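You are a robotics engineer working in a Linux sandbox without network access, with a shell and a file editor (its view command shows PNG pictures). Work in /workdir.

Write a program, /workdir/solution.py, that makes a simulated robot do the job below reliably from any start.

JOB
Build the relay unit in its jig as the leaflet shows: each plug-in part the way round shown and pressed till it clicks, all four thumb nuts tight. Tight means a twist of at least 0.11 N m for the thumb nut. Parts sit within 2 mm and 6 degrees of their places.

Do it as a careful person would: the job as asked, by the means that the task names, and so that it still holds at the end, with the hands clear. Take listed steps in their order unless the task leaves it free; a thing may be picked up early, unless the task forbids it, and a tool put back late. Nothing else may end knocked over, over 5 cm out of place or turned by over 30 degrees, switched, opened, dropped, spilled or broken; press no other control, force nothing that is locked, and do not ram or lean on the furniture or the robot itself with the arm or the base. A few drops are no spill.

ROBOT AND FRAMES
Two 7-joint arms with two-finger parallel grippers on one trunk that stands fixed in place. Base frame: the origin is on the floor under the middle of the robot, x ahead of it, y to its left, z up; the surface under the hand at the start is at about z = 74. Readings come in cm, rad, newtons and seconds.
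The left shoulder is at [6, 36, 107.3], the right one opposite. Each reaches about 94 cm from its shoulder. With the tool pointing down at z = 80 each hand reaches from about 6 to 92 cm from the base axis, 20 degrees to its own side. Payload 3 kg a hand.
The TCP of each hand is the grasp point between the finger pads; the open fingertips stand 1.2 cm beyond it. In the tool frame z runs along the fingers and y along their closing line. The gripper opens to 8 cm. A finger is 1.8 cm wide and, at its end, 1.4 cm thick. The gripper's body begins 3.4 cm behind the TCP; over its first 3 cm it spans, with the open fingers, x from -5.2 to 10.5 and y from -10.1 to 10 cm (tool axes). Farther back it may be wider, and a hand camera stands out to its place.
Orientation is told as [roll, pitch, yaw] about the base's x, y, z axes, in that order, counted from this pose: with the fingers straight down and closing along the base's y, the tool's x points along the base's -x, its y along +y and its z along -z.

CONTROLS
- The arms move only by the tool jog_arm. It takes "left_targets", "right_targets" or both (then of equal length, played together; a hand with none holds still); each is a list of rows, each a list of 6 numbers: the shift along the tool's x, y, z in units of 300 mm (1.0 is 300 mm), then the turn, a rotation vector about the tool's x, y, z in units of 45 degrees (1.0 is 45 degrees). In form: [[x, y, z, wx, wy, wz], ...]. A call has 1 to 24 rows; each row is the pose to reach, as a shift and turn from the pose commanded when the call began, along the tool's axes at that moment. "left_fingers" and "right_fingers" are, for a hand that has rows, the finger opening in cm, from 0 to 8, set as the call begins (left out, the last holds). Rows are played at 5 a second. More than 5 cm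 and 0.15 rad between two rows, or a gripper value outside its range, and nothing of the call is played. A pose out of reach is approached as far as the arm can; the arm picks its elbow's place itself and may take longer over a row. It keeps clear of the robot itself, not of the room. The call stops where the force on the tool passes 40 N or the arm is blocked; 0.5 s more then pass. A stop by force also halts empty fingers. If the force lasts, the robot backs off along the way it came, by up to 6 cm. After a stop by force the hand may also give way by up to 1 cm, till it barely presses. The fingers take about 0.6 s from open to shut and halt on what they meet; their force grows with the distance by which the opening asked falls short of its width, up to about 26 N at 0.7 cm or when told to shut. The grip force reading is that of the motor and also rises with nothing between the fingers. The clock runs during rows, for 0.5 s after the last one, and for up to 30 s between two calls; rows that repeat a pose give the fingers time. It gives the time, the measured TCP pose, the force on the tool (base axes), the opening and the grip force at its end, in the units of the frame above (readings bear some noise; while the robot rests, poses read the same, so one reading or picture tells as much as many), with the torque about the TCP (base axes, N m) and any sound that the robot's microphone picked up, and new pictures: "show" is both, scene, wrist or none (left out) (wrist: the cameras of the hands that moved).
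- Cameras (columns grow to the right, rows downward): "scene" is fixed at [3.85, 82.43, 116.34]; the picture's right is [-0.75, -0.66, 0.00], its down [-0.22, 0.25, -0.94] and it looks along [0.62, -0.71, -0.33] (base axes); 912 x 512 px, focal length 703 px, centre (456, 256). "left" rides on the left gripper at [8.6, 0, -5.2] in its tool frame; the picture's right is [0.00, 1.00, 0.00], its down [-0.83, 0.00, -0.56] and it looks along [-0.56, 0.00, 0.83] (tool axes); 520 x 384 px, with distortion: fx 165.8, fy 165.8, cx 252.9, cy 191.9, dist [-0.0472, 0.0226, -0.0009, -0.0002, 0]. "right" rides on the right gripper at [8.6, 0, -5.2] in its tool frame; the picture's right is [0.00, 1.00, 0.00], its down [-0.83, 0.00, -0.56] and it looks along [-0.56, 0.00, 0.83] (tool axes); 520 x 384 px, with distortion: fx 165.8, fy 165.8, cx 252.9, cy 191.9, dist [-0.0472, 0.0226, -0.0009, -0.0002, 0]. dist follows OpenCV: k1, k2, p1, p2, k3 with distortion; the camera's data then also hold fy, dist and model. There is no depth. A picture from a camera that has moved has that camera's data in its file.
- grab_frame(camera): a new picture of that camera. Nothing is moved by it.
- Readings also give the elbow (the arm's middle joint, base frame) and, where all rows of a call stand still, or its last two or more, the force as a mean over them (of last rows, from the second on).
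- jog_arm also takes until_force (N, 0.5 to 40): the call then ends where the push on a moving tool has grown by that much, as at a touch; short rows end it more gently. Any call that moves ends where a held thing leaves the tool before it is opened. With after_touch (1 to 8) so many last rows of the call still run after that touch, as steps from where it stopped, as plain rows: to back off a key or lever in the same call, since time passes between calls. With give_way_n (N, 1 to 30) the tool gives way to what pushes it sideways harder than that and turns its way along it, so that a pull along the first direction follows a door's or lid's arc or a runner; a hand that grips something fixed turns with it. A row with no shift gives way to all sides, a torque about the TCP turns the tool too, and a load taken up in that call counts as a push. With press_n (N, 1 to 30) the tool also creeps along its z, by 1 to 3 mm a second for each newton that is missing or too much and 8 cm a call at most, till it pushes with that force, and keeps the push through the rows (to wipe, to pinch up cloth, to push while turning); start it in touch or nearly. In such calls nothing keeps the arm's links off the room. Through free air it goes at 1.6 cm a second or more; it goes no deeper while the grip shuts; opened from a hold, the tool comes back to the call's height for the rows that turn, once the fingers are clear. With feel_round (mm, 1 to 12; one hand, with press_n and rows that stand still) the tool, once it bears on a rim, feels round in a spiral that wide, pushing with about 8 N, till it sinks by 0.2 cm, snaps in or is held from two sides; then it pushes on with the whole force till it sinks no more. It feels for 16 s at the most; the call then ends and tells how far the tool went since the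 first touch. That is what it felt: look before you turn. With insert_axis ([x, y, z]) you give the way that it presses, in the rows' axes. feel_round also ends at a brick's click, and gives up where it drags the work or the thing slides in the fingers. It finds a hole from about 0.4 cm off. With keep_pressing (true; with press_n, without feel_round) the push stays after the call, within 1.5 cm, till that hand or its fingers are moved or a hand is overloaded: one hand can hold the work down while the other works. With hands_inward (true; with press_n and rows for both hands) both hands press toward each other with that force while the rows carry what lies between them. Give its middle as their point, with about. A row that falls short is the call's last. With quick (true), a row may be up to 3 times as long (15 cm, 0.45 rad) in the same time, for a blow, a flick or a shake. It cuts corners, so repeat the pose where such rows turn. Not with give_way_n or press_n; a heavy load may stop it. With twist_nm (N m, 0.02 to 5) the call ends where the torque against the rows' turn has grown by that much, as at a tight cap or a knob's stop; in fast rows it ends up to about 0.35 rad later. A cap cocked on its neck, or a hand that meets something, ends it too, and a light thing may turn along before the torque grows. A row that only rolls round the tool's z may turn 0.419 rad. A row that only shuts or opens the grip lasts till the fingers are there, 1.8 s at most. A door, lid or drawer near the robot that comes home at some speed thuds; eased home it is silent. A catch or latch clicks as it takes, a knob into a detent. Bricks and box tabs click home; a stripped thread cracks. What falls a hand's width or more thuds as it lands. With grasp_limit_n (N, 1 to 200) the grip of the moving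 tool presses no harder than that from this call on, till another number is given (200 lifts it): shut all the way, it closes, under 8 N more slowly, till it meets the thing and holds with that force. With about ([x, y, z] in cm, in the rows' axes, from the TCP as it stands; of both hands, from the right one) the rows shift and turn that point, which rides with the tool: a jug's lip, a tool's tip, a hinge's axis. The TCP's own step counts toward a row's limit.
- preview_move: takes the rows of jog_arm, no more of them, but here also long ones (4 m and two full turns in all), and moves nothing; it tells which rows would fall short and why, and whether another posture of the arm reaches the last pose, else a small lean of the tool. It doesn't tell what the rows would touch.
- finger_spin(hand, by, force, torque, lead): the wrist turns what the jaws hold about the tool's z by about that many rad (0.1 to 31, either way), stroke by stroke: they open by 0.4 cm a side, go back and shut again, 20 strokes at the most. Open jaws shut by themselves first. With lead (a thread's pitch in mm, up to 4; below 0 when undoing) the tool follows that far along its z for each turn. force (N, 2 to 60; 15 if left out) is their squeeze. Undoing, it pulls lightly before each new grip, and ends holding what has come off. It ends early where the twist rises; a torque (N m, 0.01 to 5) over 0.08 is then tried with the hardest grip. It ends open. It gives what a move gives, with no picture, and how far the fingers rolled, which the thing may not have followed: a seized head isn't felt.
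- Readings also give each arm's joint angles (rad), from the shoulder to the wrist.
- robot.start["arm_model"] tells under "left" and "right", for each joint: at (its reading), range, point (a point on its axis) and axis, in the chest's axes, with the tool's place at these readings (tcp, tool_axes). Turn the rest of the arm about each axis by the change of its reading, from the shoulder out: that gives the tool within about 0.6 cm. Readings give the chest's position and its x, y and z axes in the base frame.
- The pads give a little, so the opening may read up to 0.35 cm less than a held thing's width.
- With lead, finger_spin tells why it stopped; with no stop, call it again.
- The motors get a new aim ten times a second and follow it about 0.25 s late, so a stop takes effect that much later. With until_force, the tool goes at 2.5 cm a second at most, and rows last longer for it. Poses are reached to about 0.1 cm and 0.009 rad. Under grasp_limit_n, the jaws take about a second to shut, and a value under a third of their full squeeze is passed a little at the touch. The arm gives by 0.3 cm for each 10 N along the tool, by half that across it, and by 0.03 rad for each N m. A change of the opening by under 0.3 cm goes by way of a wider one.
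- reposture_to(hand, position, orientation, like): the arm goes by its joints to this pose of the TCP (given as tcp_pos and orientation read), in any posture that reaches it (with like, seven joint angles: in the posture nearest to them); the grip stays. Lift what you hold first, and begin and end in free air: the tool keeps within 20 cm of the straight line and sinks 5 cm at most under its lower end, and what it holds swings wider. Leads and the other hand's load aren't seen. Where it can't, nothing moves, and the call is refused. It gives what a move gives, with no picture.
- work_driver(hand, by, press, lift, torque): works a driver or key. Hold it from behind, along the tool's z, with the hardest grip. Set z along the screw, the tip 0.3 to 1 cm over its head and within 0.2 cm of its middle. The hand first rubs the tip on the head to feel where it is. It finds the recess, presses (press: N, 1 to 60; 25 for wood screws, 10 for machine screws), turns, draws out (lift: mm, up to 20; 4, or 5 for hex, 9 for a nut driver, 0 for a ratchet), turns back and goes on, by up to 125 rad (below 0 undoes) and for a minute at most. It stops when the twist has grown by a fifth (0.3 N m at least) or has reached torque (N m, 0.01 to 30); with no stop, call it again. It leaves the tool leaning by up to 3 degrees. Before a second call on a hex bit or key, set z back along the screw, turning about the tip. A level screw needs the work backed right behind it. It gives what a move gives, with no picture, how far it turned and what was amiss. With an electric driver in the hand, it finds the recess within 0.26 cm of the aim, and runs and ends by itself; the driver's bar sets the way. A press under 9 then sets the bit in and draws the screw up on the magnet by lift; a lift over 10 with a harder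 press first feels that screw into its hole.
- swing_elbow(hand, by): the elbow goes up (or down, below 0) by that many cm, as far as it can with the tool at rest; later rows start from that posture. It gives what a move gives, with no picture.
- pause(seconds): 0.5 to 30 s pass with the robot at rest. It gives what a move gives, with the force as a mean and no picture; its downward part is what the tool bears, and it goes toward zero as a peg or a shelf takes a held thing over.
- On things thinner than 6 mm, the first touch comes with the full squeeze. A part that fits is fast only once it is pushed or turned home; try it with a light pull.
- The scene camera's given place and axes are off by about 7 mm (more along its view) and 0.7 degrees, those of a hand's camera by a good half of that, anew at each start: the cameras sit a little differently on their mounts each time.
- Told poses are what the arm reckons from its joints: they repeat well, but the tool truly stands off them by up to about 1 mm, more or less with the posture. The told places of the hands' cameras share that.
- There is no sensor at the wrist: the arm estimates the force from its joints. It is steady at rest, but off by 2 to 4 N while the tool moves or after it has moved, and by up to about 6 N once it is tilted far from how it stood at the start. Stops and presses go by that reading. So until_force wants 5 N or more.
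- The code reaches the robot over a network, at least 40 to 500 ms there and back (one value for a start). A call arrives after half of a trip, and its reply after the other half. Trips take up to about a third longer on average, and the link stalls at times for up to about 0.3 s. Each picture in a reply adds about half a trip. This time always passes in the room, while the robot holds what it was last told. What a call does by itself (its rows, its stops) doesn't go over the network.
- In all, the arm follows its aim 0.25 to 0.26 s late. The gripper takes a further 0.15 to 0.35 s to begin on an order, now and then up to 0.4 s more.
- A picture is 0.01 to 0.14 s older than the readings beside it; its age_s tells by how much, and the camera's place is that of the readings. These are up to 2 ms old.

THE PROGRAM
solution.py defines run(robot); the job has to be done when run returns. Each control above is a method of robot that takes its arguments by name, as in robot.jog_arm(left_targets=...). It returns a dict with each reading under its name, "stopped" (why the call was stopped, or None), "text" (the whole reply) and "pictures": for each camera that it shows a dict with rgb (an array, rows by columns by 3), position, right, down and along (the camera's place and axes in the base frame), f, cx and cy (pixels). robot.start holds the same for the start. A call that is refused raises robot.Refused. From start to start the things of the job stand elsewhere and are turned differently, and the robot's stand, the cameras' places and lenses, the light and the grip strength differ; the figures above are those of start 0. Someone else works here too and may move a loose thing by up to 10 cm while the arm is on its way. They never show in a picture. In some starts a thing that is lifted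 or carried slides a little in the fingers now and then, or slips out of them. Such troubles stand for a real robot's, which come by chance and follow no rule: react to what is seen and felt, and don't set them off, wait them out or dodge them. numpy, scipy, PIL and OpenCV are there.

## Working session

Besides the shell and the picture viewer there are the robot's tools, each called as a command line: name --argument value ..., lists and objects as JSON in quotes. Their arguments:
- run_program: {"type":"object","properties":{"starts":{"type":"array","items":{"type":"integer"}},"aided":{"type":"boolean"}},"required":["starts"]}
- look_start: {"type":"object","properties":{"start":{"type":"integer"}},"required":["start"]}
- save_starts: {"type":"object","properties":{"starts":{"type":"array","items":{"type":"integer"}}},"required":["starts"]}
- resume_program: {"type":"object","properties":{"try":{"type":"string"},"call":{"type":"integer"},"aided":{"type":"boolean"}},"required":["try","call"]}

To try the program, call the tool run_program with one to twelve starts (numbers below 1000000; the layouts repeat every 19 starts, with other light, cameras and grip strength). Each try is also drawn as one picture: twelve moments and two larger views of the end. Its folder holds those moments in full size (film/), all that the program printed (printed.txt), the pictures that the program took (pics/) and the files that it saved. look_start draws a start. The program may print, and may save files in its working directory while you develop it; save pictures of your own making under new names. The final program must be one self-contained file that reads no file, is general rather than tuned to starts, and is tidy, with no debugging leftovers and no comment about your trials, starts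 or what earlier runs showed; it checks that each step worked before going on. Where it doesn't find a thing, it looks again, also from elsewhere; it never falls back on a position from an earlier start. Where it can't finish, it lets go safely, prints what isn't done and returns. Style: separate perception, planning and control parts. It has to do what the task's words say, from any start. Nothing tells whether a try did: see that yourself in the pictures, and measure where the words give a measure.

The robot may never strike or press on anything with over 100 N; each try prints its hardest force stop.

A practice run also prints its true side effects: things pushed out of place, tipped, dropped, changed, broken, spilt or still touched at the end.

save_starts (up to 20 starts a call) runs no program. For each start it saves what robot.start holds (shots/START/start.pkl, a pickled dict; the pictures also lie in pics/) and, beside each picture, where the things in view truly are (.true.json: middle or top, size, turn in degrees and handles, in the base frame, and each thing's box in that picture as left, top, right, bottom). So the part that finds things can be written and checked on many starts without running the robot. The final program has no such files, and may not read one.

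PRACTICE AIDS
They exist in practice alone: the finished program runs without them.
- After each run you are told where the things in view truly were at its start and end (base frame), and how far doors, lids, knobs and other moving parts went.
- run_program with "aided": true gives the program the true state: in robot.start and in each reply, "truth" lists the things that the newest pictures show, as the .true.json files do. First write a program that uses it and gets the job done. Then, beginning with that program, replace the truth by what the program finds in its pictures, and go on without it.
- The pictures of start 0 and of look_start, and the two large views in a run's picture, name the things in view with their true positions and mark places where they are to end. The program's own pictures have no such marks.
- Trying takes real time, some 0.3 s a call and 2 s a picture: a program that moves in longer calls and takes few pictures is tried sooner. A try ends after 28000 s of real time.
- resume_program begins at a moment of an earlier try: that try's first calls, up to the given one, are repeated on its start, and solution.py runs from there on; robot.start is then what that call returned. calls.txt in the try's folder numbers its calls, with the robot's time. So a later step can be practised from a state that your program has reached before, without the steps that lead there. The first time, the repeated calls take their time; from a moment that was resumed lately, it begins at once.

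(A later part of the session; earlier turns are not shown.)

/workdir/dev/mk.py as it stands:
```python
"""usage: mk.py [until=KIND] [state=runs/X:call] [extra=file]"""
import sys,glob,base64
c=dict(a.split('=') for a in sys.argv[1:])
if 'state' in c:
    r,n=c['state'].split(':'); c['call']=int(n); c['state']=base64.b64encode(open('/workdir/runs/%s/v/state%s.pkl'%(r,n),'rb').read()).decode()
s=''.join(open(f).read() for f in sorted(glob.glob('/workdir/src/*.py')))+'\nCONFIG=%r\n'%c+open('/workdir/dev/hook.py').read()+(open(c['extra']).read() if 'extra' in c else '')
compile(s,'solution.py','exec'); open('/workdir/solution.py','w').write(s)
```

```bash
cd /workdir && cat src/e_scene.py src/f_planning.py src/g_grips.py
```

```text
@dataclass(eq=False)
class Part:
    kind: Kind
    pose: np.ndarray
    seat: tuple = None

    @property
    def middle(self):
        return carry(self.pose, self.kind.shape.middle)

    @property
    def placed(self):
        return self.kind.shape, self.pose


class Scene:
    """What is known to be where, which parts have gone astray, and which arm had a mishap at which pose."""

    def __init__(self, jig):
        self.leaflet, self.parts, self.lost, self.mishaps = None, [], [], []
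        self.anchor(jig)

    def anchor(self, jig):
        self.jig = shift(*jig[:3, 3]) @ turn(Z, heading(jig[:, 0]))
        self.bench = self.jig @ shift(z=-BASE_HEIGHT)

    def things(self, *without):
        """Shape and pose of everything but the given parts; the bench top comes first."""
        return [*((shape, self.bench @ place) for shape, place in FURNITURE), (JIG, self.jig),
                *((shape, self.leaflet @ place) for shape, place in LEAFLET_BULK if self.leaflet is not None),
                *(part.placed for part in self.parts if part not in without)]

    def loose(self, kind=None):
        return [part for part in self.parts if part.seat is None and kind in (None, part.kind)]

    def fitted(self, kind=None):
        return [part for part in self.parts if part.seat is not None and kind in (None, part.kind)]

    def open_seats(self, kind):
        return [seat for seat in kind.seats if seat not in [part.seat for part in self.fitted(kind)]]

    def missing(self, kind):
        return len(self.open_seats(kind)) - len(self.loose(kind))

    def discover(self, views, around=None):
        """Adds the missing parts that the pictures show, on the whole bench or around a point."""
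        low, high = np.array([BENCH_LEFT, BENCH_FRONT, 0.3]), np.array([BENCH_RIGHT, BENCH_BACK, 4.2])
        if around is not None:
            x, y, _ = carry(inverse(self.bench), around)
            low[:2], high = np.maximum(low[:2], (x - 18, y - 18)), np.r_[np.minimum(high[:2], (x + 18, y + 18)), 8.5]
        for plates in (True, False):
            kinds = [kind for kind in BUILD_ORDER if kind.is_plate == plates and self.missing(kind)]
            ballot = kinds and Ballot(views, self.things(), self.bench, low, high)
            for kind in sorted(kinds, key=lambda each: len(each.telltales)):
                self.parts += [Part(kind, sighting.pose) for sighting in
                               find_parts(views, ballot, kind, self.missing(kind), self.things())]

    def lose(self, part):
        self.parts.remove(part)
        self.lost.append(part)

    def confirm(self, views, part):
        """Refines a loose part's pose from close pictures, or counts it as lost; tells whether it is there."""
        anchor = part.kind.shape.solids[part.kind.telltales[0]].centre
        sighting = recognise(views, part.kind, carry(part.pose, anchor), anchor, self.things(part), [part.pose])
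        if sighting.quality > LIKELY:
            part.pose = sighting.pose
        else:
            self.lose(part)
        return part in self.parts

    def seat_under(self, part):
        """The open seat that a part stands in or just over, or None."""
        offsets = {seat: part.pose[:3, 3] - carry(self.jig, seat) for seat in self.open_seats(part.kind)}
        return next((seat for seat, offset in offsets.items()
                     if length(offset[:2]) < 0.25 and offset[2] < 0.7 and lean(part.pose) < 8), None)

    def shows_seated(self, views, part):
        """Whether the pictures show a part at the pose that it was just given."""
        fit = fit_pose(views, *part.placed, (5, 3, 2, 1.5), stiffness_of(0.15, 2), self.things(part))
        distance, angle = separation(fit.pose, part.pose)
        return fit.support > LIKELY and distance < 0.25 and angle < (1.2 if part.kind.is_plate else 5)

    def mark_fitted(self, part, seat):
        part.seat, part.pose = seat, nearest_twin(part.kind, self.jig @ shift(*seat), part.pose)

    def seat_pose(self, views, part, seat):
        """Where the pictures put a seat: sockets go by the board, all else by the base and its studs."""
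        carrier = self.fitted(MAIN_BOARD)[0] if part.kind.clicks else None
        shape, place = carrier.placed if carrier else (JIG, self.jig)
        others = [each for each in self.things(carrier) if each[0] is not JIG]
        fit = fit_pose(views, shape, place, (4, 2.5, 1.5, 1.5), stiffness_of(0.08, 0.15), others)
        return (fit.pose if fit.support > 0.45 else place) @ shift(*seat) @ shift(z=-BOARD_TOP if carrier else 0)


# =============================================================================================
# Planning
# =============================================================================================

UPPER_ARM, FOREARM, FOREARM_BEND = 32.66, 39.28, np.radians(12.1)
WRIST_OFFSET, TOOL_LENGTH = 8.8, 20.7
HAND_BULK = Bulk(HAND_BODY)


@functools.lru_cache
def finger_bulk(opening):
    return Bulk([(fingers(opening), shift())])


@dataclass
class Posture:
    """An arm with its elbow up. The roll is the last joint's angle from its middle, in degrees,
    and sideways is the sine of the tool's lean out of the arm's plane."""
    elbow: np.ndarray
    wrist: np.ndarray
    stretch: float
    wrist_bend: float
    roll: float
    sideways: float

    def is_feasible(self, in_passing=False):
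        nearest = 26 + 20 * ramp(self.sideways, 0.35, 0.75) - 6 * in_passing
        return (nearest < self.stretch < 71.4 + 0.2 * in_passing and abs(self.roll) < 152 + 6 * in_passing
                and -12 - 10 * in_passing < self.wrist_bend < 165)

    @property
    def strain(self):
        return float(ramp(self.stretch, 66, 71.4) + ramp(self.wrist_bend, 20, -12)
                     + ramp(abs(self.roll), 100, 160) + 5 * self.sideways ** 2 * ramp(self.stretch, 66, 40))


class Reach:
    """What one arm can reach."""

    def __init__(self, side, readings):
        model = readings['arm_model'][side]
        self.side, self.sign = side, 1 if side == 'left' else -1
        self.shoulder = np.array(readings['chest position']) + model['point'][0]
        self.middle_yaw = self.sign * np.degrees(np.mean(model['range'][6]))

    def posture(self, tool):
        axis = tool[:3, 2]
        flange = tool[:3, 3] - TOOL_LENGTH * axis
        outwards = unit((flange - self.shoulder) * [1, 1, 0])
        forearm = unit(outwards - Z)
        for _ in range(8):
            ahead = forearm + 0.35 * ramp(forearm @ axis, 0.7, 0.95) * unit(outwards + Z)
            back = -unit(ahead - (ahead @ axis) * axis)
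            span = flange + WRIST_OFFSET * back - self.shoulder
            stretch, outwards = length(span), unit(span * [1, 1, 0])
            cosine = (FOREARM ** 2 + stretch ** 2 - UPPER_ARM ** 2) / (2 * FOREARM * stretch)
            slope = np.arcsin(span[2] / stretch) - np.arccos(np.clip(cosine, -1, 1))
            forearm = outwards * np.cos(slope - FOREARM_BEND) + Z * np.sin(slope - FOREARM_BEND)
        wrist = self.shoulder + span
        yaw = np.degrees(np.arctan2(back @ tool[:3, 1], back @ tool[:3, 0]))
        return Posture(wrist - FOREARM * (outwards * np.cos(slope) + Z * np.sin(slope)), wrist, stretch,
                       np.degrees(np.arctan2(-forearm @ back, forearm @ axis)),
                       wrapped(yaw - self.middle_yaw), abs(np.cross(outwards, axis)[2]))

    def coordinates(self, tool):
        """Position, tilt and yaw of the tool, the yaw counted the way that the wrist can go."""
        swing = np.cross(-Z, tool[:3, 2])
        tilt = unit(swing) * np.arctan2(length(swing), -tool[2, 2])
        yaw = heading(Rotation.from_rotvec(-tilt).apply(-tool[:3, 0]))
        posture = self.posture(tool)
        expected = heading(posture.wrist - self.shoulder) + self.middle_yaw + posture.roll
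        return np.r_[tool[:3, 3], tilt[:2], np.radians(expected + wrapped(yaw - expected))]


def from_coordinates(values):
    return from_step(np.r_[values[:5], 0]) @ turn(Z, np.degrees(values[5])) @ DOWN


def along_path(corners, stride, angle):
    """Coordinates at even steps along straight legs; the first corner is left out."""
    steps = []
    for start, end in zip(corners, corners[1:]):
        count = int(np.ceil(max(length((end - start)[:3]) / stride, length((end - start)[3:]) / angle)))
        steps += [start + (end - start) * (k + 1) / count for k in range(count)]
    return steps


class Clearance:
    """Tells how much room an arm has among given obstacles."""

    def __init__(self, reach, obstacles):
        self.reach, self.bulk = reach, Bulk(obstacles)

    def of_fingers(self, tool, opening, enough=2.0):
        return finger_bulk(round(opening, 1)).gap(tool, self.bulk, enough)

    def of_arm(self, tool, enough=3.0, in_passing=False):
        """The least gap of the hand's body and the forearm; negative where out of reach."""
        posture = self.reach.posture(tool)
        if not posture.is_feasible(in_passing):
            return -1.0
        links = np.linspace(posture.wrist, posture.elbow, 8)
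        return HAND_BULK.gap(tool, self.bulk, min(enough, self.bulk.distances(links).min() - 8))

    def of_all(self, tool, opening, load=None, in_passing=False):
        gap = min(self.of_arm(tool, 2.0, in_passing), self.of_fingers(tool, opening))
        return gap if load is None else min(gap, load.gap(tool, self.bulk, 2.0))

    def routes(self, start, goal, opening, load=None, least_height=0.0):
        """The corners of free ways between two tool poses, the lowest first."""
        first, last = self.reach.coordinates(start), self.reach.coordinates(goal)
        tight = [self.of_all(tool, opening, load, True) - 0.15 for tool in (start, goal)]

        @functools.lru_cache(None)
        def is_free(one, other):
            for values in along_path([np.array(one), np.array(other)], 1.5, 0.15):
                needed = min(1.3, *(min(gap, 0.5) + 0.25 * length((values - end)[:2]) + 2 * length((values - end)[3:])
                                    for gap, end in zip(tight, (first, last))))
                if self.of_all(from_coordinates(values), opening, load, True) < needed:
                    return False
            return True

        def drawn_in(values, distance, height):
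            towards = unit((self.reach.shoulder - values[:3]) * [1, 1, 0])
            far = ramp(length((self.reach.shoulder - values[:3])[:2]), 40, 62)
            return np.r_[values[:2] + distance * far * towards[:2], height, values[3:]]

        for rise, distance, upright in sorted(
                itertools.product((0, 2, 4, 7, 11, 17), (0, 6, 14, 24), (False, True)),
                key=lambda way: way[0] + 0.6 * way[1] + 5 * way[2]):
            height = max(first[2], last[2], least_height) + rise
            ends = [[drawn_in(end, 0, min(height, end[2] + 4) if distance else height),
                     drawn_in(end, distance, height)] for end in (first, last)]
            middle = (ends[0][1] + ends[1][1]) / 2 * [1, 1, 1, not upright, not upright, 1]
            corners = [first, *ends[0], middle, *ends[1][::-1], last]
            if all(is_free(tuple(one), tuple(other)) for one, other in zip(corners, corners[1:])):
                yield corners

    def viewpoints(self, target, distance, yaw, pitch, opening=8.0):
        """Free tool poses that aim the hand's camera at a point, nearest to the wish first."""
        choices = itertools.product(range(-180, 180, 20), (0, -15, 15, -30, 30, -45), (0, 3, 7, 12))
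        for swing, tip, farther in sorted(choices, key=lambda c: abs(c[0]) / 12 + abs(c[1]) / 8 + c[2]):
            tool = turn(Z, yaw + swing) @ turn(Y, pitch + tip) @ DOWN
            tool[:3, 3] = target - carry(tool @ HAND_CAMERA, (distance + farther) * Z)
            if abs(pitch + tip) <= 35 and self.of_all(tool, opening) >= 1.5:
                yield tool


FINGERTIP, RELEASE_SLACK = 1.2, 0.4
PAD_POINTS = np.array([(x, 0, 0.33 + z) for x in spread(0.8, 0.2) for z in spread(0.87, 0.1)])


@dataclass(eq=False)
class Grip:
    """A way to hold a part: the tool's pose in the part's frame, and how deep the fingers reach."""
    tool: np.ndarray
    width: float
    depth: float
    cost: float
    is_square: bool = True


@dataclass
class Transfer:
    """A plan to take a part to its seat or, with no seat, to a spot where it is easier to grip."""
    side: str
    part: Part
    grip: Grip
    goal: np.ndarray
    cost: float
    seat: tuple = None


def grip_yaws(kind):
    return range(0, 360, 15 if kind.is_round else 90)


@functools.lru_cache(None)
def grips(kind, yaw, pitch):
    """The ways to hold a part's handle from one direction, the firmest first."""
    if kind.is_round and yaw:
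        return [Grip(turn(Z, yaw) @ grip.tool, grip.width, grip.depth, grip.cost) for grip in grips(kind, 0, pitch)]
    half = kind.handle.half[[1, 0, 2] if yaw % 180 == 90 else [0, 1, 2]]
    handle, facing, result = shift(*kind.handle.centre) @ turn(Z, yaw), turn(Y, pitch) @ DOWN, []
    surface = (half / np.maximum(abs(facing[:3, 2]), 1e-6)).min()
    for depth, aside in itertools.product((1.5, 1.2, 0.9, 0.75, 0.6, 0.4), (0, -0.4, 0.4, -0.8, 0.8, -1.2, 1.2)):
        local = facing @ shift(aside, 0, depth - surface - FINGERTIP)
        contact = (abs(carry(local, PAD_POINTS)) < half).all(1).mean()
        off_axis = aside and (kind.is_plate or kind.is_round and abs(np.cos(np.radians(pitch))) > 0.8)
        if contact > 0.1 and depth <= 2 * surface + 0.01 and not off_axis:
            result.append(Grip(handle @ local, 2 * half[1], depth, 0.8 / contact + abs(aside)))
    if kind.is_plate:
        plate = Bulk([(Shape([solid for solid in kind.shape.solids if solid is not kind.handle], 50), shift())])
        result = [grip for grip in result if finger_bulk(round(grip.width + 1.4, 1)).gap(grip.tool, plate) > 0.18]
    return sorted(result, key=lambda grip: grip.cost)


def rough_grips(part, reach):
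    """Grips of any sort, also askew or off centre, that can fetch a part from a tight or far place."""
    kind, cell = part.kind, 0.2
    body = Bulk([(Shape([kind.handle], 50) if kind.is_plate else kind.shape, shift())])
    points = np.array(list(itertools.product(*(np.linspace(low, high, int((high - low) / 0.14) + 2)
                                               for low, high in zip(body.low, body.high)))))
    points = carry(part.pose, points[body.distances(points).min(0) < 0.01])
    square = heading(min(part.pose[:3, 2::-1].T, key=lambda axis: round(abs(axis[2]), 1)))
    for yaw, pitch in itertools.product(range(0, 360, 15), range(-56, 57, 8)):
        frame = shift(*points.mean(0)) @ turn(Z, square + yaw) @ turn(Y, pitch) @ DOWN
        local = carry(inverse(frame), points)
        places = itertools.product((1.5, 1.1, 0.8, 0.55), (0, -0.6, 0.6, -1.2, 1.2, -1.8, 1.8))
        for depth, aside in places if reach.posture(frame @ shift(z=-2)).is_feasible() else ():
            tip = local[:, 2].min() + depth
            band = local[(abs(local[:, 0] - aside) < 0.95) & (local[:, 2] < tip)]
            contact = len(np.unique(np.floor(band[:, ::2] / cell) @ (1, 100))) * cell ** 2 / 3.5
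            for sweep in () if contact < 0.18 else (0,) if aside else (0, -1, 1, -2, 2):
                low, high = band[:, 1].min(), band[:, 1].max()
                tool = frame @ shift(aside, (low + high) / 2 + sweep, tip - FINGERTIP)
                cost = 0.8 / contact + abs(aside) + 2 * abs(sweep) + abs(pitch) / 15 + abs(wrapped(4 * yaw)) / 40
                if high - low + 2 * abs(sweep) < 7.5:
                    yield Grip(inverse(part.pose) @ tool, high - low + 2 * abs(sweep), depth, cost, False)


def clears_level(tool, opening, level):
    """Whether the whole hand stays above a level."""
    return ((HAND_BULK.points @ tool[2, :3]).min() + tool[2, 3] > level + 0.25
            and (finger_bulk(round(opening, 1)).points @ tool[2, :3]).min() + tool[2, 3] > level + 0.1)


class TransferPlanner:
    """Works out how one arm can take one part, and bring it to a seat or set it down somewhere else."""

    def __init__(self, reach, scene, part, ignore=()):
        self.reach, self.scene, self.part, self.kind = reach, scene, part, part.kind
        self.clearance = Clearance(reach, scene.things(part, *ignore))
        self.far_side = float(ramp(-reach.sign * part.middle[1], -10, 30))

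    def arm_cost(self, tool, slack=0.0):
        """How awkward it is for the arm to come to a pose and leave it; inf where it can't."""
        room = np.inf
        for each in (tool, tool @ shift(z=-3.5), shift(z=4) @ tool):
            room = min(room, self.clearance.of_arm(each, 1.2))
            if room < 0.25 - slack:
                return np.inf
        mishaps = sum(side == self.reach.side and np.less(separation(place, tool), (2, 25)).all()
                      for side, place in self.scene.mishaps)
        return 2 * ramp(room, 1.2, 0.25) + self.reach.posture(tool).strain + (3 * mishaps if mishaps < 3 else np.inf)

    def finger_room(self, tool, opening):
        if not (clears_level(tool, opening, self.scene.bench[2, 3] - 0.1) and self.reach.posture(tool).is_feasible()):
            return -1.0
        return min(self.clearance.of_fingers(tool @ shift(z=-back), opening, 0.6) for back in (0, 1.5))

    def opening_for(self, grip):
        """The widest handy opening with which to come down round the part."""
        tool = self.part.pose @ grip.tool
        enough = min(self.finger_room(tool, grip.width + 0.5) - 0.03, 0.25)
        slack = next((each for each in (1.4, 0.9) if self.finger_room(tool, grip.width + each) > enough), 0.5)
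        return min(grip.width + slack, 8.0)

    def pick_cost(self, grip, slack=0.0):
        tool = self.part.pose @ grip.tool
        room = self.finger_room(tool, grip.width + 0.5)
        cost = self.arm_cost(tool, slack) + ramp(room, 0.35, 0.1) if room > 0.1 - slack else np.inf
        return cost + ramp(self.opening_for(grip) - grip.width, 1.4, 0.5) if np.isfinite(cost) else cost

    def put_cost(self, tool, width, slack=0.0):
        room = self.finger_room(tool, width + RELEASE_SLACK)
        return self.arm_cost(tool, slack) + ramp(room, 0.4, 0.1) if room > 0.08 - slack else np.inf

    def cheapest(self, choices, destination, limit, patience=8):
        """The best of the first workable choices. Each is a cost, a grip, and more to find its destination."""
        best, workable = None, 0
        for cost, grip, *more in sorted(choices, key=lambda choice: choice[0] + choice[1].cost):
            cost += grip.cost + self.far_side
            if cost >= limit or workable >= (patience if best else 150):
                break
            cost += self.pick_cost(grip)
            workable += np.isfinite(cost)
            if cost < limit:
                extra, goal, seat = destination(grip, *more)
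                if cost + extra < limit:
                    best = Transfer(self.reach.side, self.part, grip, goal, cost + extra, seat)
                    limit = best.cost - 0.05
        return best

    def to_seat(self, limit=np.inf):
        """The best transfer straight to an open seat, if one costs less than the limit."""
        kind = self.kind
        spins = range(0, 360, 15 if kind.is_round else 180 if kind.symmetries else 360)
        goals = [(self.scene.jig @ shift(*seat) @ turn(Z, spin), seat)
                 for seat in self.scene.open_seats(kind) for spin in spins]

        @functools.lru_cache(None)
        def cost_at(numbers, width):
            tool = np.reshape(numbers, (4, 4))
            passed = [tool @ turn(Z, roll) for roll in (-60, 60)] if kind is THUMB_NUT else [shift(z=kind.entry) @ tool]
            return self.put_cost(tool, width) + sum(map(self.arm_cost, passed)) / 2

        def destination(grip):
            return min(((cost_at(tuple((goal @ grip.tool).round(3).ravel()), grip.width), goal, seat)
                        for goal, seat in goals), key=lambda option: option[0])

        most_lean = 0 if kind is THUMB_NUT else 40 if kind.is_plate else 20
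        choices = [(abs(pitch) / 5, grip) for pitch in range(-most_lean, most_lean + 1, 10)
                   for yaw in grip_yaws(kind) for grip in grips(kind, yaw, pitch) if grip.cost < 2.6]
        return self.cheapest(choices, destination, limit, 40) if lean(self.part.pose) < 50 else None

    def free_spots(self, wanted):
        """Points on the bench in front of the jig with about the wanted room, and how far out of the way."""
        places = np.array([(x, y, 0) for x in range(-39, 43, 3) for y in range(-31, -11, 3)], float)
        places = places[places[:, 1] - self.kind.shape.radius > BENCH_FRONT]
        spots = carry(self.scene.bench, places)
        room = Bulk(self.scene.things(self.part)[1:]).distances(spots + 0.3 * Z).min(0)
        costs = length(places - (0, -17, 0)) / 12 + np.maximum(wanted - room, 0)
        return [(spots[k], costs[k] - costs.min()) for k in np.argsort(costs)[:40]
                if room[k] > self.kind.shape.radius + 0.3]

    def set_down(self, spots, grip, rest):
        """A free pose for the part, turned by rest and then about the vertical, and what it costs."""
        rest = shift(z=-Bulk([(self.kind.shape, rest)]).low[2]) @ rest
        rest = turn(Z, -heading((rest @ grip.tool)[:3, 1])) @ rest
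        options, best = [], (np.inf, None, None)
        spots = spots[:12 if lean(rest @ grip.tool) > 160 else None] if clears_level(rest @ grip.tool, grip.width, 0) else ()
        for (spot, cost), yaw in itertools.product(spots, range(0, 360, 30)):
            goal = shift(*spot) @ turn(Z, yaw) @ rest
            posture = self.reach.posture(goal @ grip.tool)
            options += [(cost + posture.strain, cost, goal)] if posture.is_feasible() else []
        for least, cost, goal in sorted(options, key=lambda option: option[0])[:120]:
            if least + 2 * (lean(goal @ grip.tool) < 150) < best[0] - 0.2:
                best = min(best, (cost + self.put_cost(goal @ grip.tool, grip.width), goal, None), key=lambda each: each[0])
        return best

    def approaches(self, step):
        """Yaw and pitch of the grips that come from above, and how awkward each is."""
        for yaw, pitch in itertools.product(grip_yaws(self.kind), range(-180, 180, step)):
            facing = self.part.pose @ turn(Z, yaw) @ turn(Y, pitch)
            if lean(facing) < 62:
                yield yaw, pitch, lean(facing) / 30 + 6 * abs(facing[2, 1])

    def to_upright(self, limit=np.inf):
        """The best transfer that stands the part upright in the open; one on its head is laid on its side."""
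        tipped = lean(self.part.pose)
        tilts = (90, 94) if tipped > 135 else (0,) if tipped < 50 else (0, 10, 20, 28) if self.kind is THUMB_NUT else (0, 4)
        choices = [(cost + (abs(pitch) - tilt) / 30 + (tilt - tilts[0]) / 8, grip,
                    turn(Y, -np.sign(pitch) * tilt) @ turn(Z, -yaw))
                   for yaw, pitch, cost in self.approaches(6 if tipped < 50 else 3) for tilt in tilts
                   if 0 <= abs(pitch) - tilt < 66 for grip in grips(self.kind, yaw, pitch)]
        spots = self.free_spots(self.kind.shape.radius + 3)
        return self.cheapest(choices, functools.partial(self.set_down, spots), limit)

    def to_open(self, limit=np.inf):
        """The best transfer that lays the part, on the side that it lies on, where there is much room."""
        upwards = max((sign * axis for axis in self.part.pose[:3, :3].T for sign in SIDES), key=lambda axis: axis[2])
        swing = np.cross(upwards, Z)
        rest = from_step(np.r_[0, 0, 0, unit(swing) * np.arcsin(length(swing))]) @ pose(self.part.pose[:3, :3])
        choices = [(0, grip, rest) for grip in rough_grips(self.part, self.reach)]
        spots = [(spot, cost) for spot, cost in self.free_spots(11) if length(spot - self.part.middle) > 5]
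        return self.cheapest(choices, functools.partial(self.set_down, spots), limit)


def in_the_way(scene, part, place):
    """The loose parts that a part would meet between a pose and 6 cm above it."""
    bulk = Bulk([(part.kind.shape, shift())])
    return [other for other in scene.loose() if other is not part and length(other.middle - place[:3, 3]) < 24
            and any(bulk.gap(shift(z=rise) @ place, Bulk([other.placed]), 0.5) < -0.03
                    for rise in np.arange(0.5, 6, 0.35))]


def plan_transfer(scene, reaches, parts):
    """The next move towards fitting one of these loose parts, or None."""
    def first_possible(movers, methods, ignore=()):
        planners = [TransferPlanner(reach, scene, part, ignore) for part in movers for reach in reaches]
        for method in methods:
            best = None
            for planner in planners:
                best = method(planner, best.cost if best else np.inf) or best
            if best:
                return best
        return None

    aside = TransferPlanner.to_upright, TransferPlanner.to_open
    onward = TransferPlanner.to_seat, *aside
    transfer = first_possible(parts, onward)
    if transfer:
        blocking = [other for place in (transfer.part.pose, transfer.goal)
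                    for other in in_the_way(scene, transfer.part, place)]
        return first_possible(blocking, aside) or transfer
    near = {other: Bulk([other.placed]).distances([part.middle for part in parts]).min()
            for other in scene.loose() if other not in parts}
    blocking = [other for other in sorted(near, key=near.get, reverse=True) if near[other] < 13]
    if not first_possible(parts, onward, blocking):
        return None
    for other in list(blocking):
        if first_possible(parts, onward, [each for each in blocking if each is not other]):
            blocking.remove(other)
    return first_possible(blocking, aside)
```

```bash
cd /workdir && cat src/b_catalogue.py dev/lib.py dev/show.py dev/seg.sh dev/ed.py dev/t_find.py dev/t_plan.py; python3 dev/mk.py
```

```text
# =============================================================================================
# Catalogue. Each thing's frame has the axes of the leaflet's view from above: x to the right,
# y to the back. The origin lies under a small part's foot, and on the top face of a plate.
# =============================================================================================

STUDS = [(-7.1, 4.6), (7.1, 4.6), (-7.8, -4.6), (7.8, -4.6)]
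STUD_HEIGHT, COLLAR_HEIGHT, BASE_HEIGHT = 6.0, 0.8, 1.2
BOARD_THICKNESS, COVER_THICKNESS, SPACER_HEIGHT = 0.16, 0.3, 4.0
SIDES = (-1, 1)

JIG = Shape([
    box('black', 0, 0, 20.92, 14.92, -BASE_HEIGHT + 0.04, -0.45),
    box('white', 0, 0, 17.92, 11.93, -0.45, 0),
    *(cylinder('brass', x, y, 1.12, 0, COLLAR_HEIGHT) for x, y in STUDS),
    cylinder('brass', 0, 0, 1.0, 0, COLLAR_HEIGHT),
    *(cylinder('grey', x, y, 0.48, COLLAR_HEIGHT, STUD_HEIGHT) for x, y in STUDS),
    *(box('white', 8.26 * a, 6.53 * b, 3.44, 0.9, -0.45, 0.25) for a in SIDES for b in SIDES),
    *(box('white', 9.53 * a, 5.05 * b, 0.9, 2.06, -0.45, 0.25) for a in SIDES for b in SIDES),
], pitch=0.5)

BOARD = Shape([
    box('green', 0, 0, 17, 11, -BOARD_THICKNESS, 0),
    box('blue', 0, -0.4, 2.36, 2.36, 0, 2.8),
    box('black', 0, -4.35, 1.18, 0.78, 0, 0.12),
    *(cylinder('brass', x, y, 0.98, 0, 0.01) for x, y in STUDS),
    *(cylinder('any', x, y, 0.55, 0, 0.02) for x, y in STUDS),
    *(box('black', x, 3.1, 1.44, 2.86, 0, 0.66) for x in (-4.5, -1.5, 1.5, 4.5)),
    *(box('green', x, -4.4, 3.24, 1.44, 0, 0.66) for x in (-3.2, 3.2)),
    box('yellow', -6.4, -0.8, 1.02, 2.84, 0, 1.05),
    box('red', -3.7, -0.8, 1.02, 2.84, 0, 1.05),
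    box('purple', 3.6, -0.8, 1.08, 3.44, 0, 1.03),
    box('white', 6.6, -0.8, 1.65, 2.8, 0, 1.0),
], pitch=0.35)

COVER = Shape([
    box('any', 0, 0, 17.96, 11.96, -COVER_THICKNESS + 0.03, 0),
    box('dark', 0, 0, 4.3, 1.12, 0, 1.78),
    box('yellow', 0, -4.75, 6.0, 1.36, 0, 0.02),
    *(cylinder('hole', x, y, 0.66, 0, 0.02) for x, y in STUDS),
], pitch=0.35)

RELAY = Shape([box('orange', 0, 0, 1.24, 2.85, 0.62, 2.97), box('black', 0, 0, 1.0, 2.4, 0, 0.62),
               box('white', 0, 0.95, 0.8, 0.68, 2.97, 3.02)])
RED_FUSE, YELLOW_FUSE = (Shape([
    box(colour, 0, 0, 0.84, 2.84, 0.66, 2.67), box('grey', 0, 0, 0.6, 2.4, 0, 0.66),
    *(box('grey', 0, side, 0.26, 0.4, 2.67, 2.7) for side in SIDES)]) for colour in ('red', 'yellow'))
CARD = Shape([box('purple', -0.26, 0, 0.18, 3.34, 0.66, 3.38), box('purple', 0, 0, 0.6, 3.0, 0, 0.66),
              box('grey', 0.1, 0, 0.54, 2.76, 0.98, 3.06)])
CONVERTER = Shape([box('black', 0, 0, 1.53, 2.63, 0.62, 2.57), box('black', 0, 0, 1.2, 2.3, 0, 0.62),
                   cylinder('white', 0, 0.7, 0.71, 2.58, 2.61), box('dark', 0, 0, 1.53, 2.63, 2.57, 2.58)])
PLUG = Shape([box('green', 0, 0, 3.13, 1.44, 0.6, 2.38), box('black', 0, 0, 2.82, 1.0, 0, 0.6),
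              *(cylinder('mark', x, 0.22, 0.28, 2.38, 2.42) for x in spread(1.5, 0.5))])
SPACER = Shape([cylinder('white', 0, 0, 1.19, 0, SPACER_HEIGHT),
                cylinder('dark', 0, 0, 0.53, -0.01, SPACER_HEIGHT + 0.01)])
NUT = Shape([cylinder('brass', 0, 0, 1.96, 0.38, 1.28), cylinder('brass', 0, 0, 1.2, 0, 0.38),
             cylinder('dark', 0, 0, 0.49, -0.01, 1.29)])


@dataclass(eq=False)
class Kind:
    """A sort of part.

    Seats are where its origin belongs, told from the top of the base; entry is how far above a
    seat it meets its socket or stud. Telltales are the solids whose colours give it away, and the
    handle is what the fingers may grip. A half turn about any of the symmetries changes nothing.
    """
    name: str
    shape: Shape
    seats: list
    entry: float
    clicks: bool = True
    symmetries: tuple = ()
    telltales: tuple = (0,)
    handle: Solid = None

    def __post_init__(self):
        self.handle = self.handle or self.shape.solids[0]
        self.is_plate, self.is_round = self.shape.radius > 5, self.handle.is_round


BOARD_TOP = COLLAR_HEIGHT + BOARD_THICKNESS
SOCKET_FLOOR = BOARD_TOP + 0.35
COVER_TOP = BOARD_TOP + SPACER_HEIGHT + COVER_THICKNESS
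MAIN_BOARD = Kind('main board', BOARD, [(0, 0, BOARD_TOP)], STUD_HEIGHT - COLLAR_HEIGHT, clicks=False,
                  telltales=(1,), handle=BOARD.solids[1])
GUARD_COVER = Kind('guard cover', COVER, [(0, 0, COVER_TOP)], STUD_HEIGHT - COVER_TOP + COVER_THICKNESS,
                   clicks=False, telltales=(2, 1), handle=COVER.solids[1])
THUMB_NUT = Kind('thumb nut', NUT, [(*stud, COVER_TOP) for stud in STUDS], STUD_HEIGHT - COVER_TOP,
                 clicks=False, symmetries=(2,))
BUILD_ORDER = [
    MAIN_BOARD,
    Kind('relay', RELAY, [(x, 3.1, SOCKET_FLOOR) for x in (-4.5, -1.5, 1.5, 4.5)], 0.31),
    Kind('yellow fuse', YELLOW_FUSE, [(-6.4, -0.8, SOCKET_FLOOR)], 0.7, symmetries=(2,)),
    Kind('red fuse', RED_FUSE, [(-3.7, -0.8, SOCKET_FLOOR)], 0.7, symmetries=(2,)),
    Kind('power converter', CONVERTER, [(6.6, -0.8, SOCKET_FLOOR)], 0.65, telltales=(0, 2)),
    Kind('logic card', CARD, [(3.6, -0.8, SOCKET_FLOOR)], 0.68, handle=box('any', 0, 0, 0.72, 3.2, 0.98, 3.06)),
    Kind('terminal plug', PLUG, [(x, -4.4, SOCKET_FLOOR) for x in (-3.2, 3.2)], 0.31),
    Kind('spacer', SPACER, [(*stud, BOARD_TOP) for stud in STUDS], STUD_HEIGHT - BOARD_TOP, clicks=False,
         symmetries=(0, 1, 2)),
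    GUARD_COVER,
    THUMB_NUT,
]

# What is fixed to the bench around the jig, told from the point of the bench top under the jig.
BENCH_FRONT, BENCH_BACK, BENCH_LEFT, BENCH_RIGHT = -39.0, 38.0, -56.0, 62.0
MAT_LEFT, MAT_RIGHT = -41.0, 55.0
TRAY_HEIGHT = 0.5
BENCH_TOP = Shape([box('any', 0, -1.5, 240, 80, -3, 0)], pitch=50)
WALL = Shape([box('any', 0, 43.5, 240, 10, 0, 120)], pitch=50)
TRAYS = Shape([
    box('dark', -26.1, -4.5, 19, 17, 0, TRAY_HEIGHT), box('dark', 26, -8, 19, 10, 0, TRAY_HEIGHT),
    *(cylinder('grey', x, -5.5, 0.35, TRAY_HEIGHT, 1.8) for x in (18.8, 23.6, 28.4, 33.2)),
    *(box('black', x, y, 1, 12, 0, 1) for x, y in ((-31, 13.5), (-21, 13.5), (21, 6.5), (31, 6.5))),
    box('black', -26, 13.5, 9, 2, 0, 0.2), box('black', 26, 6.5, 9, 2, 0, 0.2),
    *(box('grey', 11.6 * side, 0, 2.2, 2.2, 0, 0.7) for side in SIDES)], pitch=0.8)
NEIGHBOUR = Shape([box('motley', -68.3, -5.2, 40, 15.2, 0, 1.2), box('motley', -73, -4, 38, 16, 0, 5.5),
                   box('motley', -68.6, 12, 40, 13, 0, 1.5)], pitch=50)
LEAFLET, LEAFLET_TILT = Shape([box('white', 0, 0, 42.0, 0.02, 0, 30.0)], pitch=1), turn(X, -28)
LEAFLET_BULK = [(Shape([box('motley', 0, 0.25, 42.6, 0.7, -0.4, 30.3)], pitch=50), LEAFLET_TILT),
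                (Shape([box('motley', 0, 7.5, 42.4, 15, 0, 0.3), box('motley', 0, 11.5, 22, 8, 0, 13)], pitch=50),
                 shift())]
FURNITURE = [(BENCH_TOP, shift()), (WALL, shift()), (TRAYS, shift()), (NEIGHBOUR, shift()),
             *((shape, shift(-70.8, 18.4) @ place) for shape, place in LEAFLET_BULK)]

# The hand, in the tool frame.
DOWN = pose(np.diag([-1.0, 1.0, -1.0]))
HAND_CAMERA = turn(Y, -34.2) @ turn(Z, 90)
HAND_CAMERA[:3, 3] = 8.63, 0, -5.2
PALM = Shape([box('any', 0, 0, 4.0, 20.4, -6.0, -3.45), box('any', 0, 0, 5.4, 20.8, -12.8, -6.0),
              box('any', -3.9, 0, 2.7, 3.4, -8.5, -4.7), box('any', 0, 0, 7.6, 19, -15.5, -11.2),
              cylinder('any', 0, 0, 9.2, -27, -11.0)], pitch=50)
HAND_BODY = [
    (PALM, shift()),
    (Shape([box('any', 0, 0, 2.7, 2.7, -2.9, -0.3)], pitch=50), HAND_CAMERA),
    (Shape([box('any', 3, 0, 7, 1.2, -0.6, 0.6)], pitch=50), shift(3, 0, -9.7) @ turn(Y, -24))]


@functools.lru_cache
def fingers(opening, margin=0.0):
    tiers = ((1.8, 1.36, -1.1, 1.2 + margin), (2.0, 2.0, -2.0, -1.1), (2.1, 2.65, -3.6, -2.0))
    return Shape([box('any', 0, side * (opening + thick + margin) / 2, wide + 2 * margin,
                      thick + margin, low, high)
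                  for side in SIDES for wide, thick, low, high in tiers], pitch=50)
import sys,glob,pickle,json,time,os
os.environ.setdefault('OPENBLAS_NUM_THREADS','1')
sys.path.insert(0,'/workdir/dev')
from mont import mont
for _f in sorted(glob.glob('/workdir/src/*.py')): exec(compile(open(_f).read(),_f,'exec'))
np.set_printoptions(precision=3,suppress=True,linewidth=170)
def overlay(view,items,zoom=4,pad=12,others=(),size=None):
    px=np.vstack([view.project(carry(p,s.corners)) for s,p in items])
    lo=np.clip(px.min(0)-pad,0,view.size-8).astype(int); hi=np.maximum(np.clip(px.max(0)+pad,0,view.size).astype(int),lo+8)
    if size: zoom=size/max(hi-lo)
    im=cv2.resize(view.raw[lo[1]:hi[1],lo[0]:hi[0]],None,fx=zoom,fy=zoom,interpolation=cv2.INTER_CUBIC)
    for s,p in items:
        e=visible_edges(view,s,p,others)
        if e is None: continue
        for q in e[1]:
            c=((q-lo+.5)*zoom-.5); cv2.circle(im,(int(c[0]*8),int(c[1]*8)),5,(255,0,255),-1,cv2.LINE_AA,3)
    return im[::-1,::-1].copy()
def shape_fit(groups,make,par,free,mounts,iters=(4,3,2,1.5,1.5),fit_mount=False,vsd=(.05,.1),verbose=True,psd=[2,2,2,.3,.3,.3]):
    """groups: list of [views,pose]; joint fit of poses, per-view error, shape parameters, mounts"""
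    par=dict(par); cams=sorted(mounts); V=[(g,v) for g in range(len(groups)) for v in groups[g][0]]
    dv=np.zeros((len(V),6)); n=6*len(groups)+6*len(cams)+6*len(V)+len(free); o1=6*len(groups); o2=o1+6*len(cams); o3=o2+6*len(V)
    for reach in iters:
        sh=make(par); alt=[make(dict(par,**{k:par[k]+1e-2})) for k in free]; J=[];O=[];W=[]
        for i,(g,v) in enumerate(V):
            key=getattr(v,'key',v.side)
            v.pose=v.told@mounts[key]@from_step(dv[i]); P=groups[g][1]
            m=match_edges(v,sh,P,reach)
            if m is None: continue
            j=np.zeros((len(m.points),n)); j[:,6*g:6*g+6]=leverage(m,P); c=cams.index(key)
            j[:,o1+6*c:o1+6*c+6]=j[:,o2+6*i:o2+6*i+6]=-leverage(m,v.pose)
            loc=carry(inverse(P),m.points); u=(loc-sh.centres[m.solids])/sh.halves[m.solids]
            for k,a in enumerate(alt): j[:,o3+k]=(((a.centres[m.solids]+u*a.halves[m.solids]-loc)/1e-2)*(m.slopes@P[:3,:3])).sum(1)
            J.append(j);O.append(m.offsets);W.append(m.weights)
        J=np.vstack(J);O=np.concatenate(O);W=np.concatenate(W)
        sd=np.r_[list(psd)*len(groups),([.4]*3+[.01]*3 if fit_mount else [1e-6]*6)*len(cams),([vsd[0]]*3+[np.radians(vsd[1])]*3)*len(V),[.3]*len(free)]
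        pull=np.zeros(n); pull[o2:o3]=-dv.ravel()
        st,inf=robust_solve(J,O,W,np.diag(sd**-2.),pull,.5*reach)
        for g in range(len(groups)): groups[g][1]=groups[g][1]@from_step(st[6*g:6*g+6])
        for c,k in enumerate(cams): mounts[k]=mounts[k]@from_step(st[o1+6*c:o1+6*c+6])
        dv+=st[o2:o3].reshape(-1,6)
        for k,f in enumerate(free): par[f]+=st[o3+k]
    e=np.sqrt(np.diag(np.linalg.inv(inf)))
    if verbose: print('res %.3f'%(1.48*np.median(abs(O-J@st)[W>.2])),' '.join('%s=%.3f(%.0f)'%(f,par[f],1000*e[o3+k]) for k,f in enumerate(free)))
    return par,dv
def survey(k):
    return pickle.load(open(sorted(glob.glob('/workdir/runs/01[0-2]_start%d/shots.pkl'%k))[-1],'rb'))
LAYOUTS=sorted(int(p.split('start')[1].split('/')[0]) for p in glob.glob('/workdir/runs/01[0-2]_start*/shots.pkl'))
def survey_views(k,cal=True):
    d=survey(k); out=[]; jigs={}; furn=[(s,d['bench']@p) for s,p in FURNITURE[1:]]+[(JIG,d['bench']@shift(z=1.2))]
    C=pickle.load(open('/tmp/cal.pkl','rb')) if cal else None
    for side in ('left','right'):
        ss=[s for s in d['shots'] if s['cam']==side]
        off=np.mean([s['position']-(s['T']@HAND_CAMERA)[:3,3] for s in ss],0)
        for s in ss:
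            v=View(s,side,s['w'],off,C[k,side][0] if cal else np.eye(4)); v.name=s['name']; v.gains=mat_gains(v,d['bench'],furn); out.append(v)
        if cal: jigs[side]=C[k,side][1]
    truth={}
    for s in d['shots']:
        for t in s['truth']: truth[t['name'],round(t['centre'][0]),round(t['centre'][1])]=t
    return out,(jigs if cal else d['bench']),list(truth.values())
NAMES={'relay':'plug-in relay','spacer':'long spacer'}
def world(k):
    vs,jigs,truth=survey_views(k); jig=jigs['left']; jig=shift(*jig[:2,3],75.2)@turn(Z,heading(jig[:,0])); b=jig@shift(z=-1.2)
    for v in vs: v.pose=v.told=jig@inverse(jigs[v.side])@v.pose
    L=find_leaflet([vs[i] for i in (0,6,13)],b,[]); world.leaflet=L
    return vs,b,[(s,b@p) for s,p in FURNITURE]+[(JIG,jig)]+[(s,L@p) for s,p in LEAFLET_BULK],truth
def crop(v,c,r,size=200):
    q=v.project(c); n=r*v.focal[0]/((c-v.eye)@v.pose[:3,2]); g=np.stack(np.meshgrid(*[np.linspace(n,-n,size)]*2),-1)+q
    return np.clip(cv2.remap(v.raw,np.float32(g),None,cv2.INTER_CUBIC)*v.gains,0,255).astype(np.uint8)
KINDS={k.name:k for k in BUILD_ORDER}
def rview(run,i):
    d,s,truth=pickle.load(open('/workdir/runs/%s/v/%03d.pkl'%(run,i),'rb')); v=View.__new__(View); v.__dict__.update(d); v.truth=truth; sc=None
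    if s: sc=Scene(s[0]); sc.leaflet=s[1]; sc.parts,sc.lost=([Part(KINDS[n],p,q) for n,p,q in Q] for Q in s[2:])
    v.scene=sc; return v
"""show.py RUN ids... [z]  (z: zoom on the fingers)"""
import sys; sys.path.insert(0,'/workdir/dev')
from lib import *
run=None; ims=[]; z='z' in sys.argv
for a in sys.argv[1:]:
    if 'start' in a: run=a
    elif a!='z':
        v=rview(run,int(a)); im=v.raw[::-1,::-1]
        im=cv2.resize(im[60:220,170:360],None,fx=2.4,fy=2.4,interpolation=cv2.INTER_CUBIC) if z else im.copy()
        cv2.putText(im,a,(4,16),0,.5,(255,255,0),1); ims.append(im)
mont(ims,min(len(ims),4 if z else 3))
#!/bin/bash
# seg.sh RUN FROM TO : log lines between call numbers
awk -v a=$2 -v b=$3 '/^   #/{n=substr($1,2)+0} n>=a&&n<=b' /workdir/runs/$1/log.txt | sed -e 's/; the commanded pose is now the measured one//' -e "s/jog_ar //" -e "s/stopped in row/STOP/" -e "s/ (\(left\|right\) hand)//" -e "s/'//g" -e 's/, / /g' -e 's/  */ /g' | cut -c1-${4:-220}
def sub(f,*pairs):
    f=f if '/' in f else __import__('glob').glob('/workdir/src/'+f+'_*.py')[0]
    s=open(f).read()
    for a,b in zip(pairs[::2],pairs[1::2]):
        assert s.count(a)==1,(f,a,s.count(a)); s=s.replace(a,b)
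    open(f,'w').write(s)
import sys; sys.path.insert(0,'/workdir/dev')
from lib import *
for k in map(int,sys.argv[1:]):
    vs,b,known,truth=world(k); t0=time.time(); L=inverse(b)@world.leaflet; L1=inverse(b)@find_leaflet(vs[:1],b,[]); print(k,'leaflet',L[:2,3].round(1),round(heading(L[:,0])),(L1-L)[:2,3].round(1)); out=[]; line=[]
    for plates in (True,False):
        ballot=Ballot(vs,known,b,(BENCH_LEFT,BENCH_FRONT,.3),(BENCH_RIGHT,BENCH_BACK,4))
        for kind in sorted(KINDS.values(),key=lambda q:len(q.telltales)):
            if kind.is_plate!=plates: continue
            S=find_parts(vs,ballot,kind,len(kind.seats),known)
            if len(S)<len(kind.seats): print(k,kind.name,'MISSING',len(kind.seats)-len(S))
            for s in S:
                c=carry(s.pose,kind.shape.middle); known.append((kind.shape,s.pose)); out.append((kind.name,s.pose))
                T=[t for t in truth if t['name']==NAMES.get(kind.name,kind.name)]
                t=min(T,key=lambda t:length(c-t['centre'])) if T else None; t=t if t and length(c-t['centre'])<3 else None
                dy=wrapped(heading(s.pose[:,0])-t['yaw']) if t else 0
                if kind.is_round or abs(s.pose[2,0])>.7: dy=0
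                elif kind.symmetries: dy=wrapped(2*dy)/2
                bad=(length(c-t['centre'])>.3 or abs(dy)>5 or min(abs(lean(s.pose)-t['tilt']),abs(180-lean(s.pose)-t['tilt']) if kind.name=='spacer' else 99)>6) if t else (kind.name!='thumb nut' or lean(s.pose)>8)
                if bad or s.quality<CERTAIN: print(k,'BAD' if bad else '',kind.name,c.round(1),'m%.2f s%.2f lean%.0f'%(s.gain/s.area,s.support,lean(s.pose)),*(((c-t['centre']).round(1),round(dy),t['tilt']) if t and bad else ()))
    print(k,'t %.0f'%(time.time()-t0)); pickle.dump((b,out),open('/tmp/found%d.pkl'%k,'wb'))
import sys; sys.path.insert(0,'/workdir/dev')
from lib import *
def load(k):
    f='/tmp/scene%d.pkl'%k
    if not os.path.exists(f):
        vs,b,known,truth=world(k); sc=Scene(b@shift(z=1.2)); sc.leaflet=world.leaflet; sc.discover(vs)
        pickle.dump((sc.jig,sc.leaflet,[(p.kind.name,p.pose) for p in sc.parts]),open(f,'wb'))
    j,l,P=pickle.load(open(f,'rb')); sc=Scene(j); sc.leaflet=l; sc.parts=[Part(KINDS[n],p) for n,p in P]
    st=pickle.load(open('/workdir/shots/%d/start.pkl'%k,'rb')); return sc,[Reach(s,st) for s in ('left','right')]
if __name__=='__main__':
  for k in map(int,sys.argv[1:]):
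    sc,R=load(k); out=[]; t00=time.time()
    for kind in BUILD_ORDER:
        n=0
        while sc.open_seats(kind) and n<8:
            n+=1; t0=time.time(); t=plan_transfer(sc,R,sc.loose(kind)) if sc.loose(kind) else None
            if t is None: out.append('NONE:%s%s %.0fs'%(kind.name,[(p.middle.round(1),round(lean(p.pose))) for p in sc.loose(kind)],time.time()-t0)); break
            a,c=(180-lean(q@t.grip.tool) for q in (t.part.pose,t.goal))
            if t.cost>6 or not t.seat or c>5 or time.time()-t0>6: out.append('%s%s:%s c%.1f(%.1f) %d/%d %.0fs'%('' if t.seat else '*',t.part.kind.name.split()[-1],t.side[0],t.cost,t.grip.cost,round(a),round(c),time.time()-t0))
            t.part.pose=t.goal if t.seat or lean(t.goal)>40 else shift(*t.goal[:2,3],74)@turn(Z,heading(t.goal[:,0])); t.part.seat=t.seat
    print(k,len(sc.parts),'%.0fs'%(time.time()-t00),' | '.join(out),flush=True)
```

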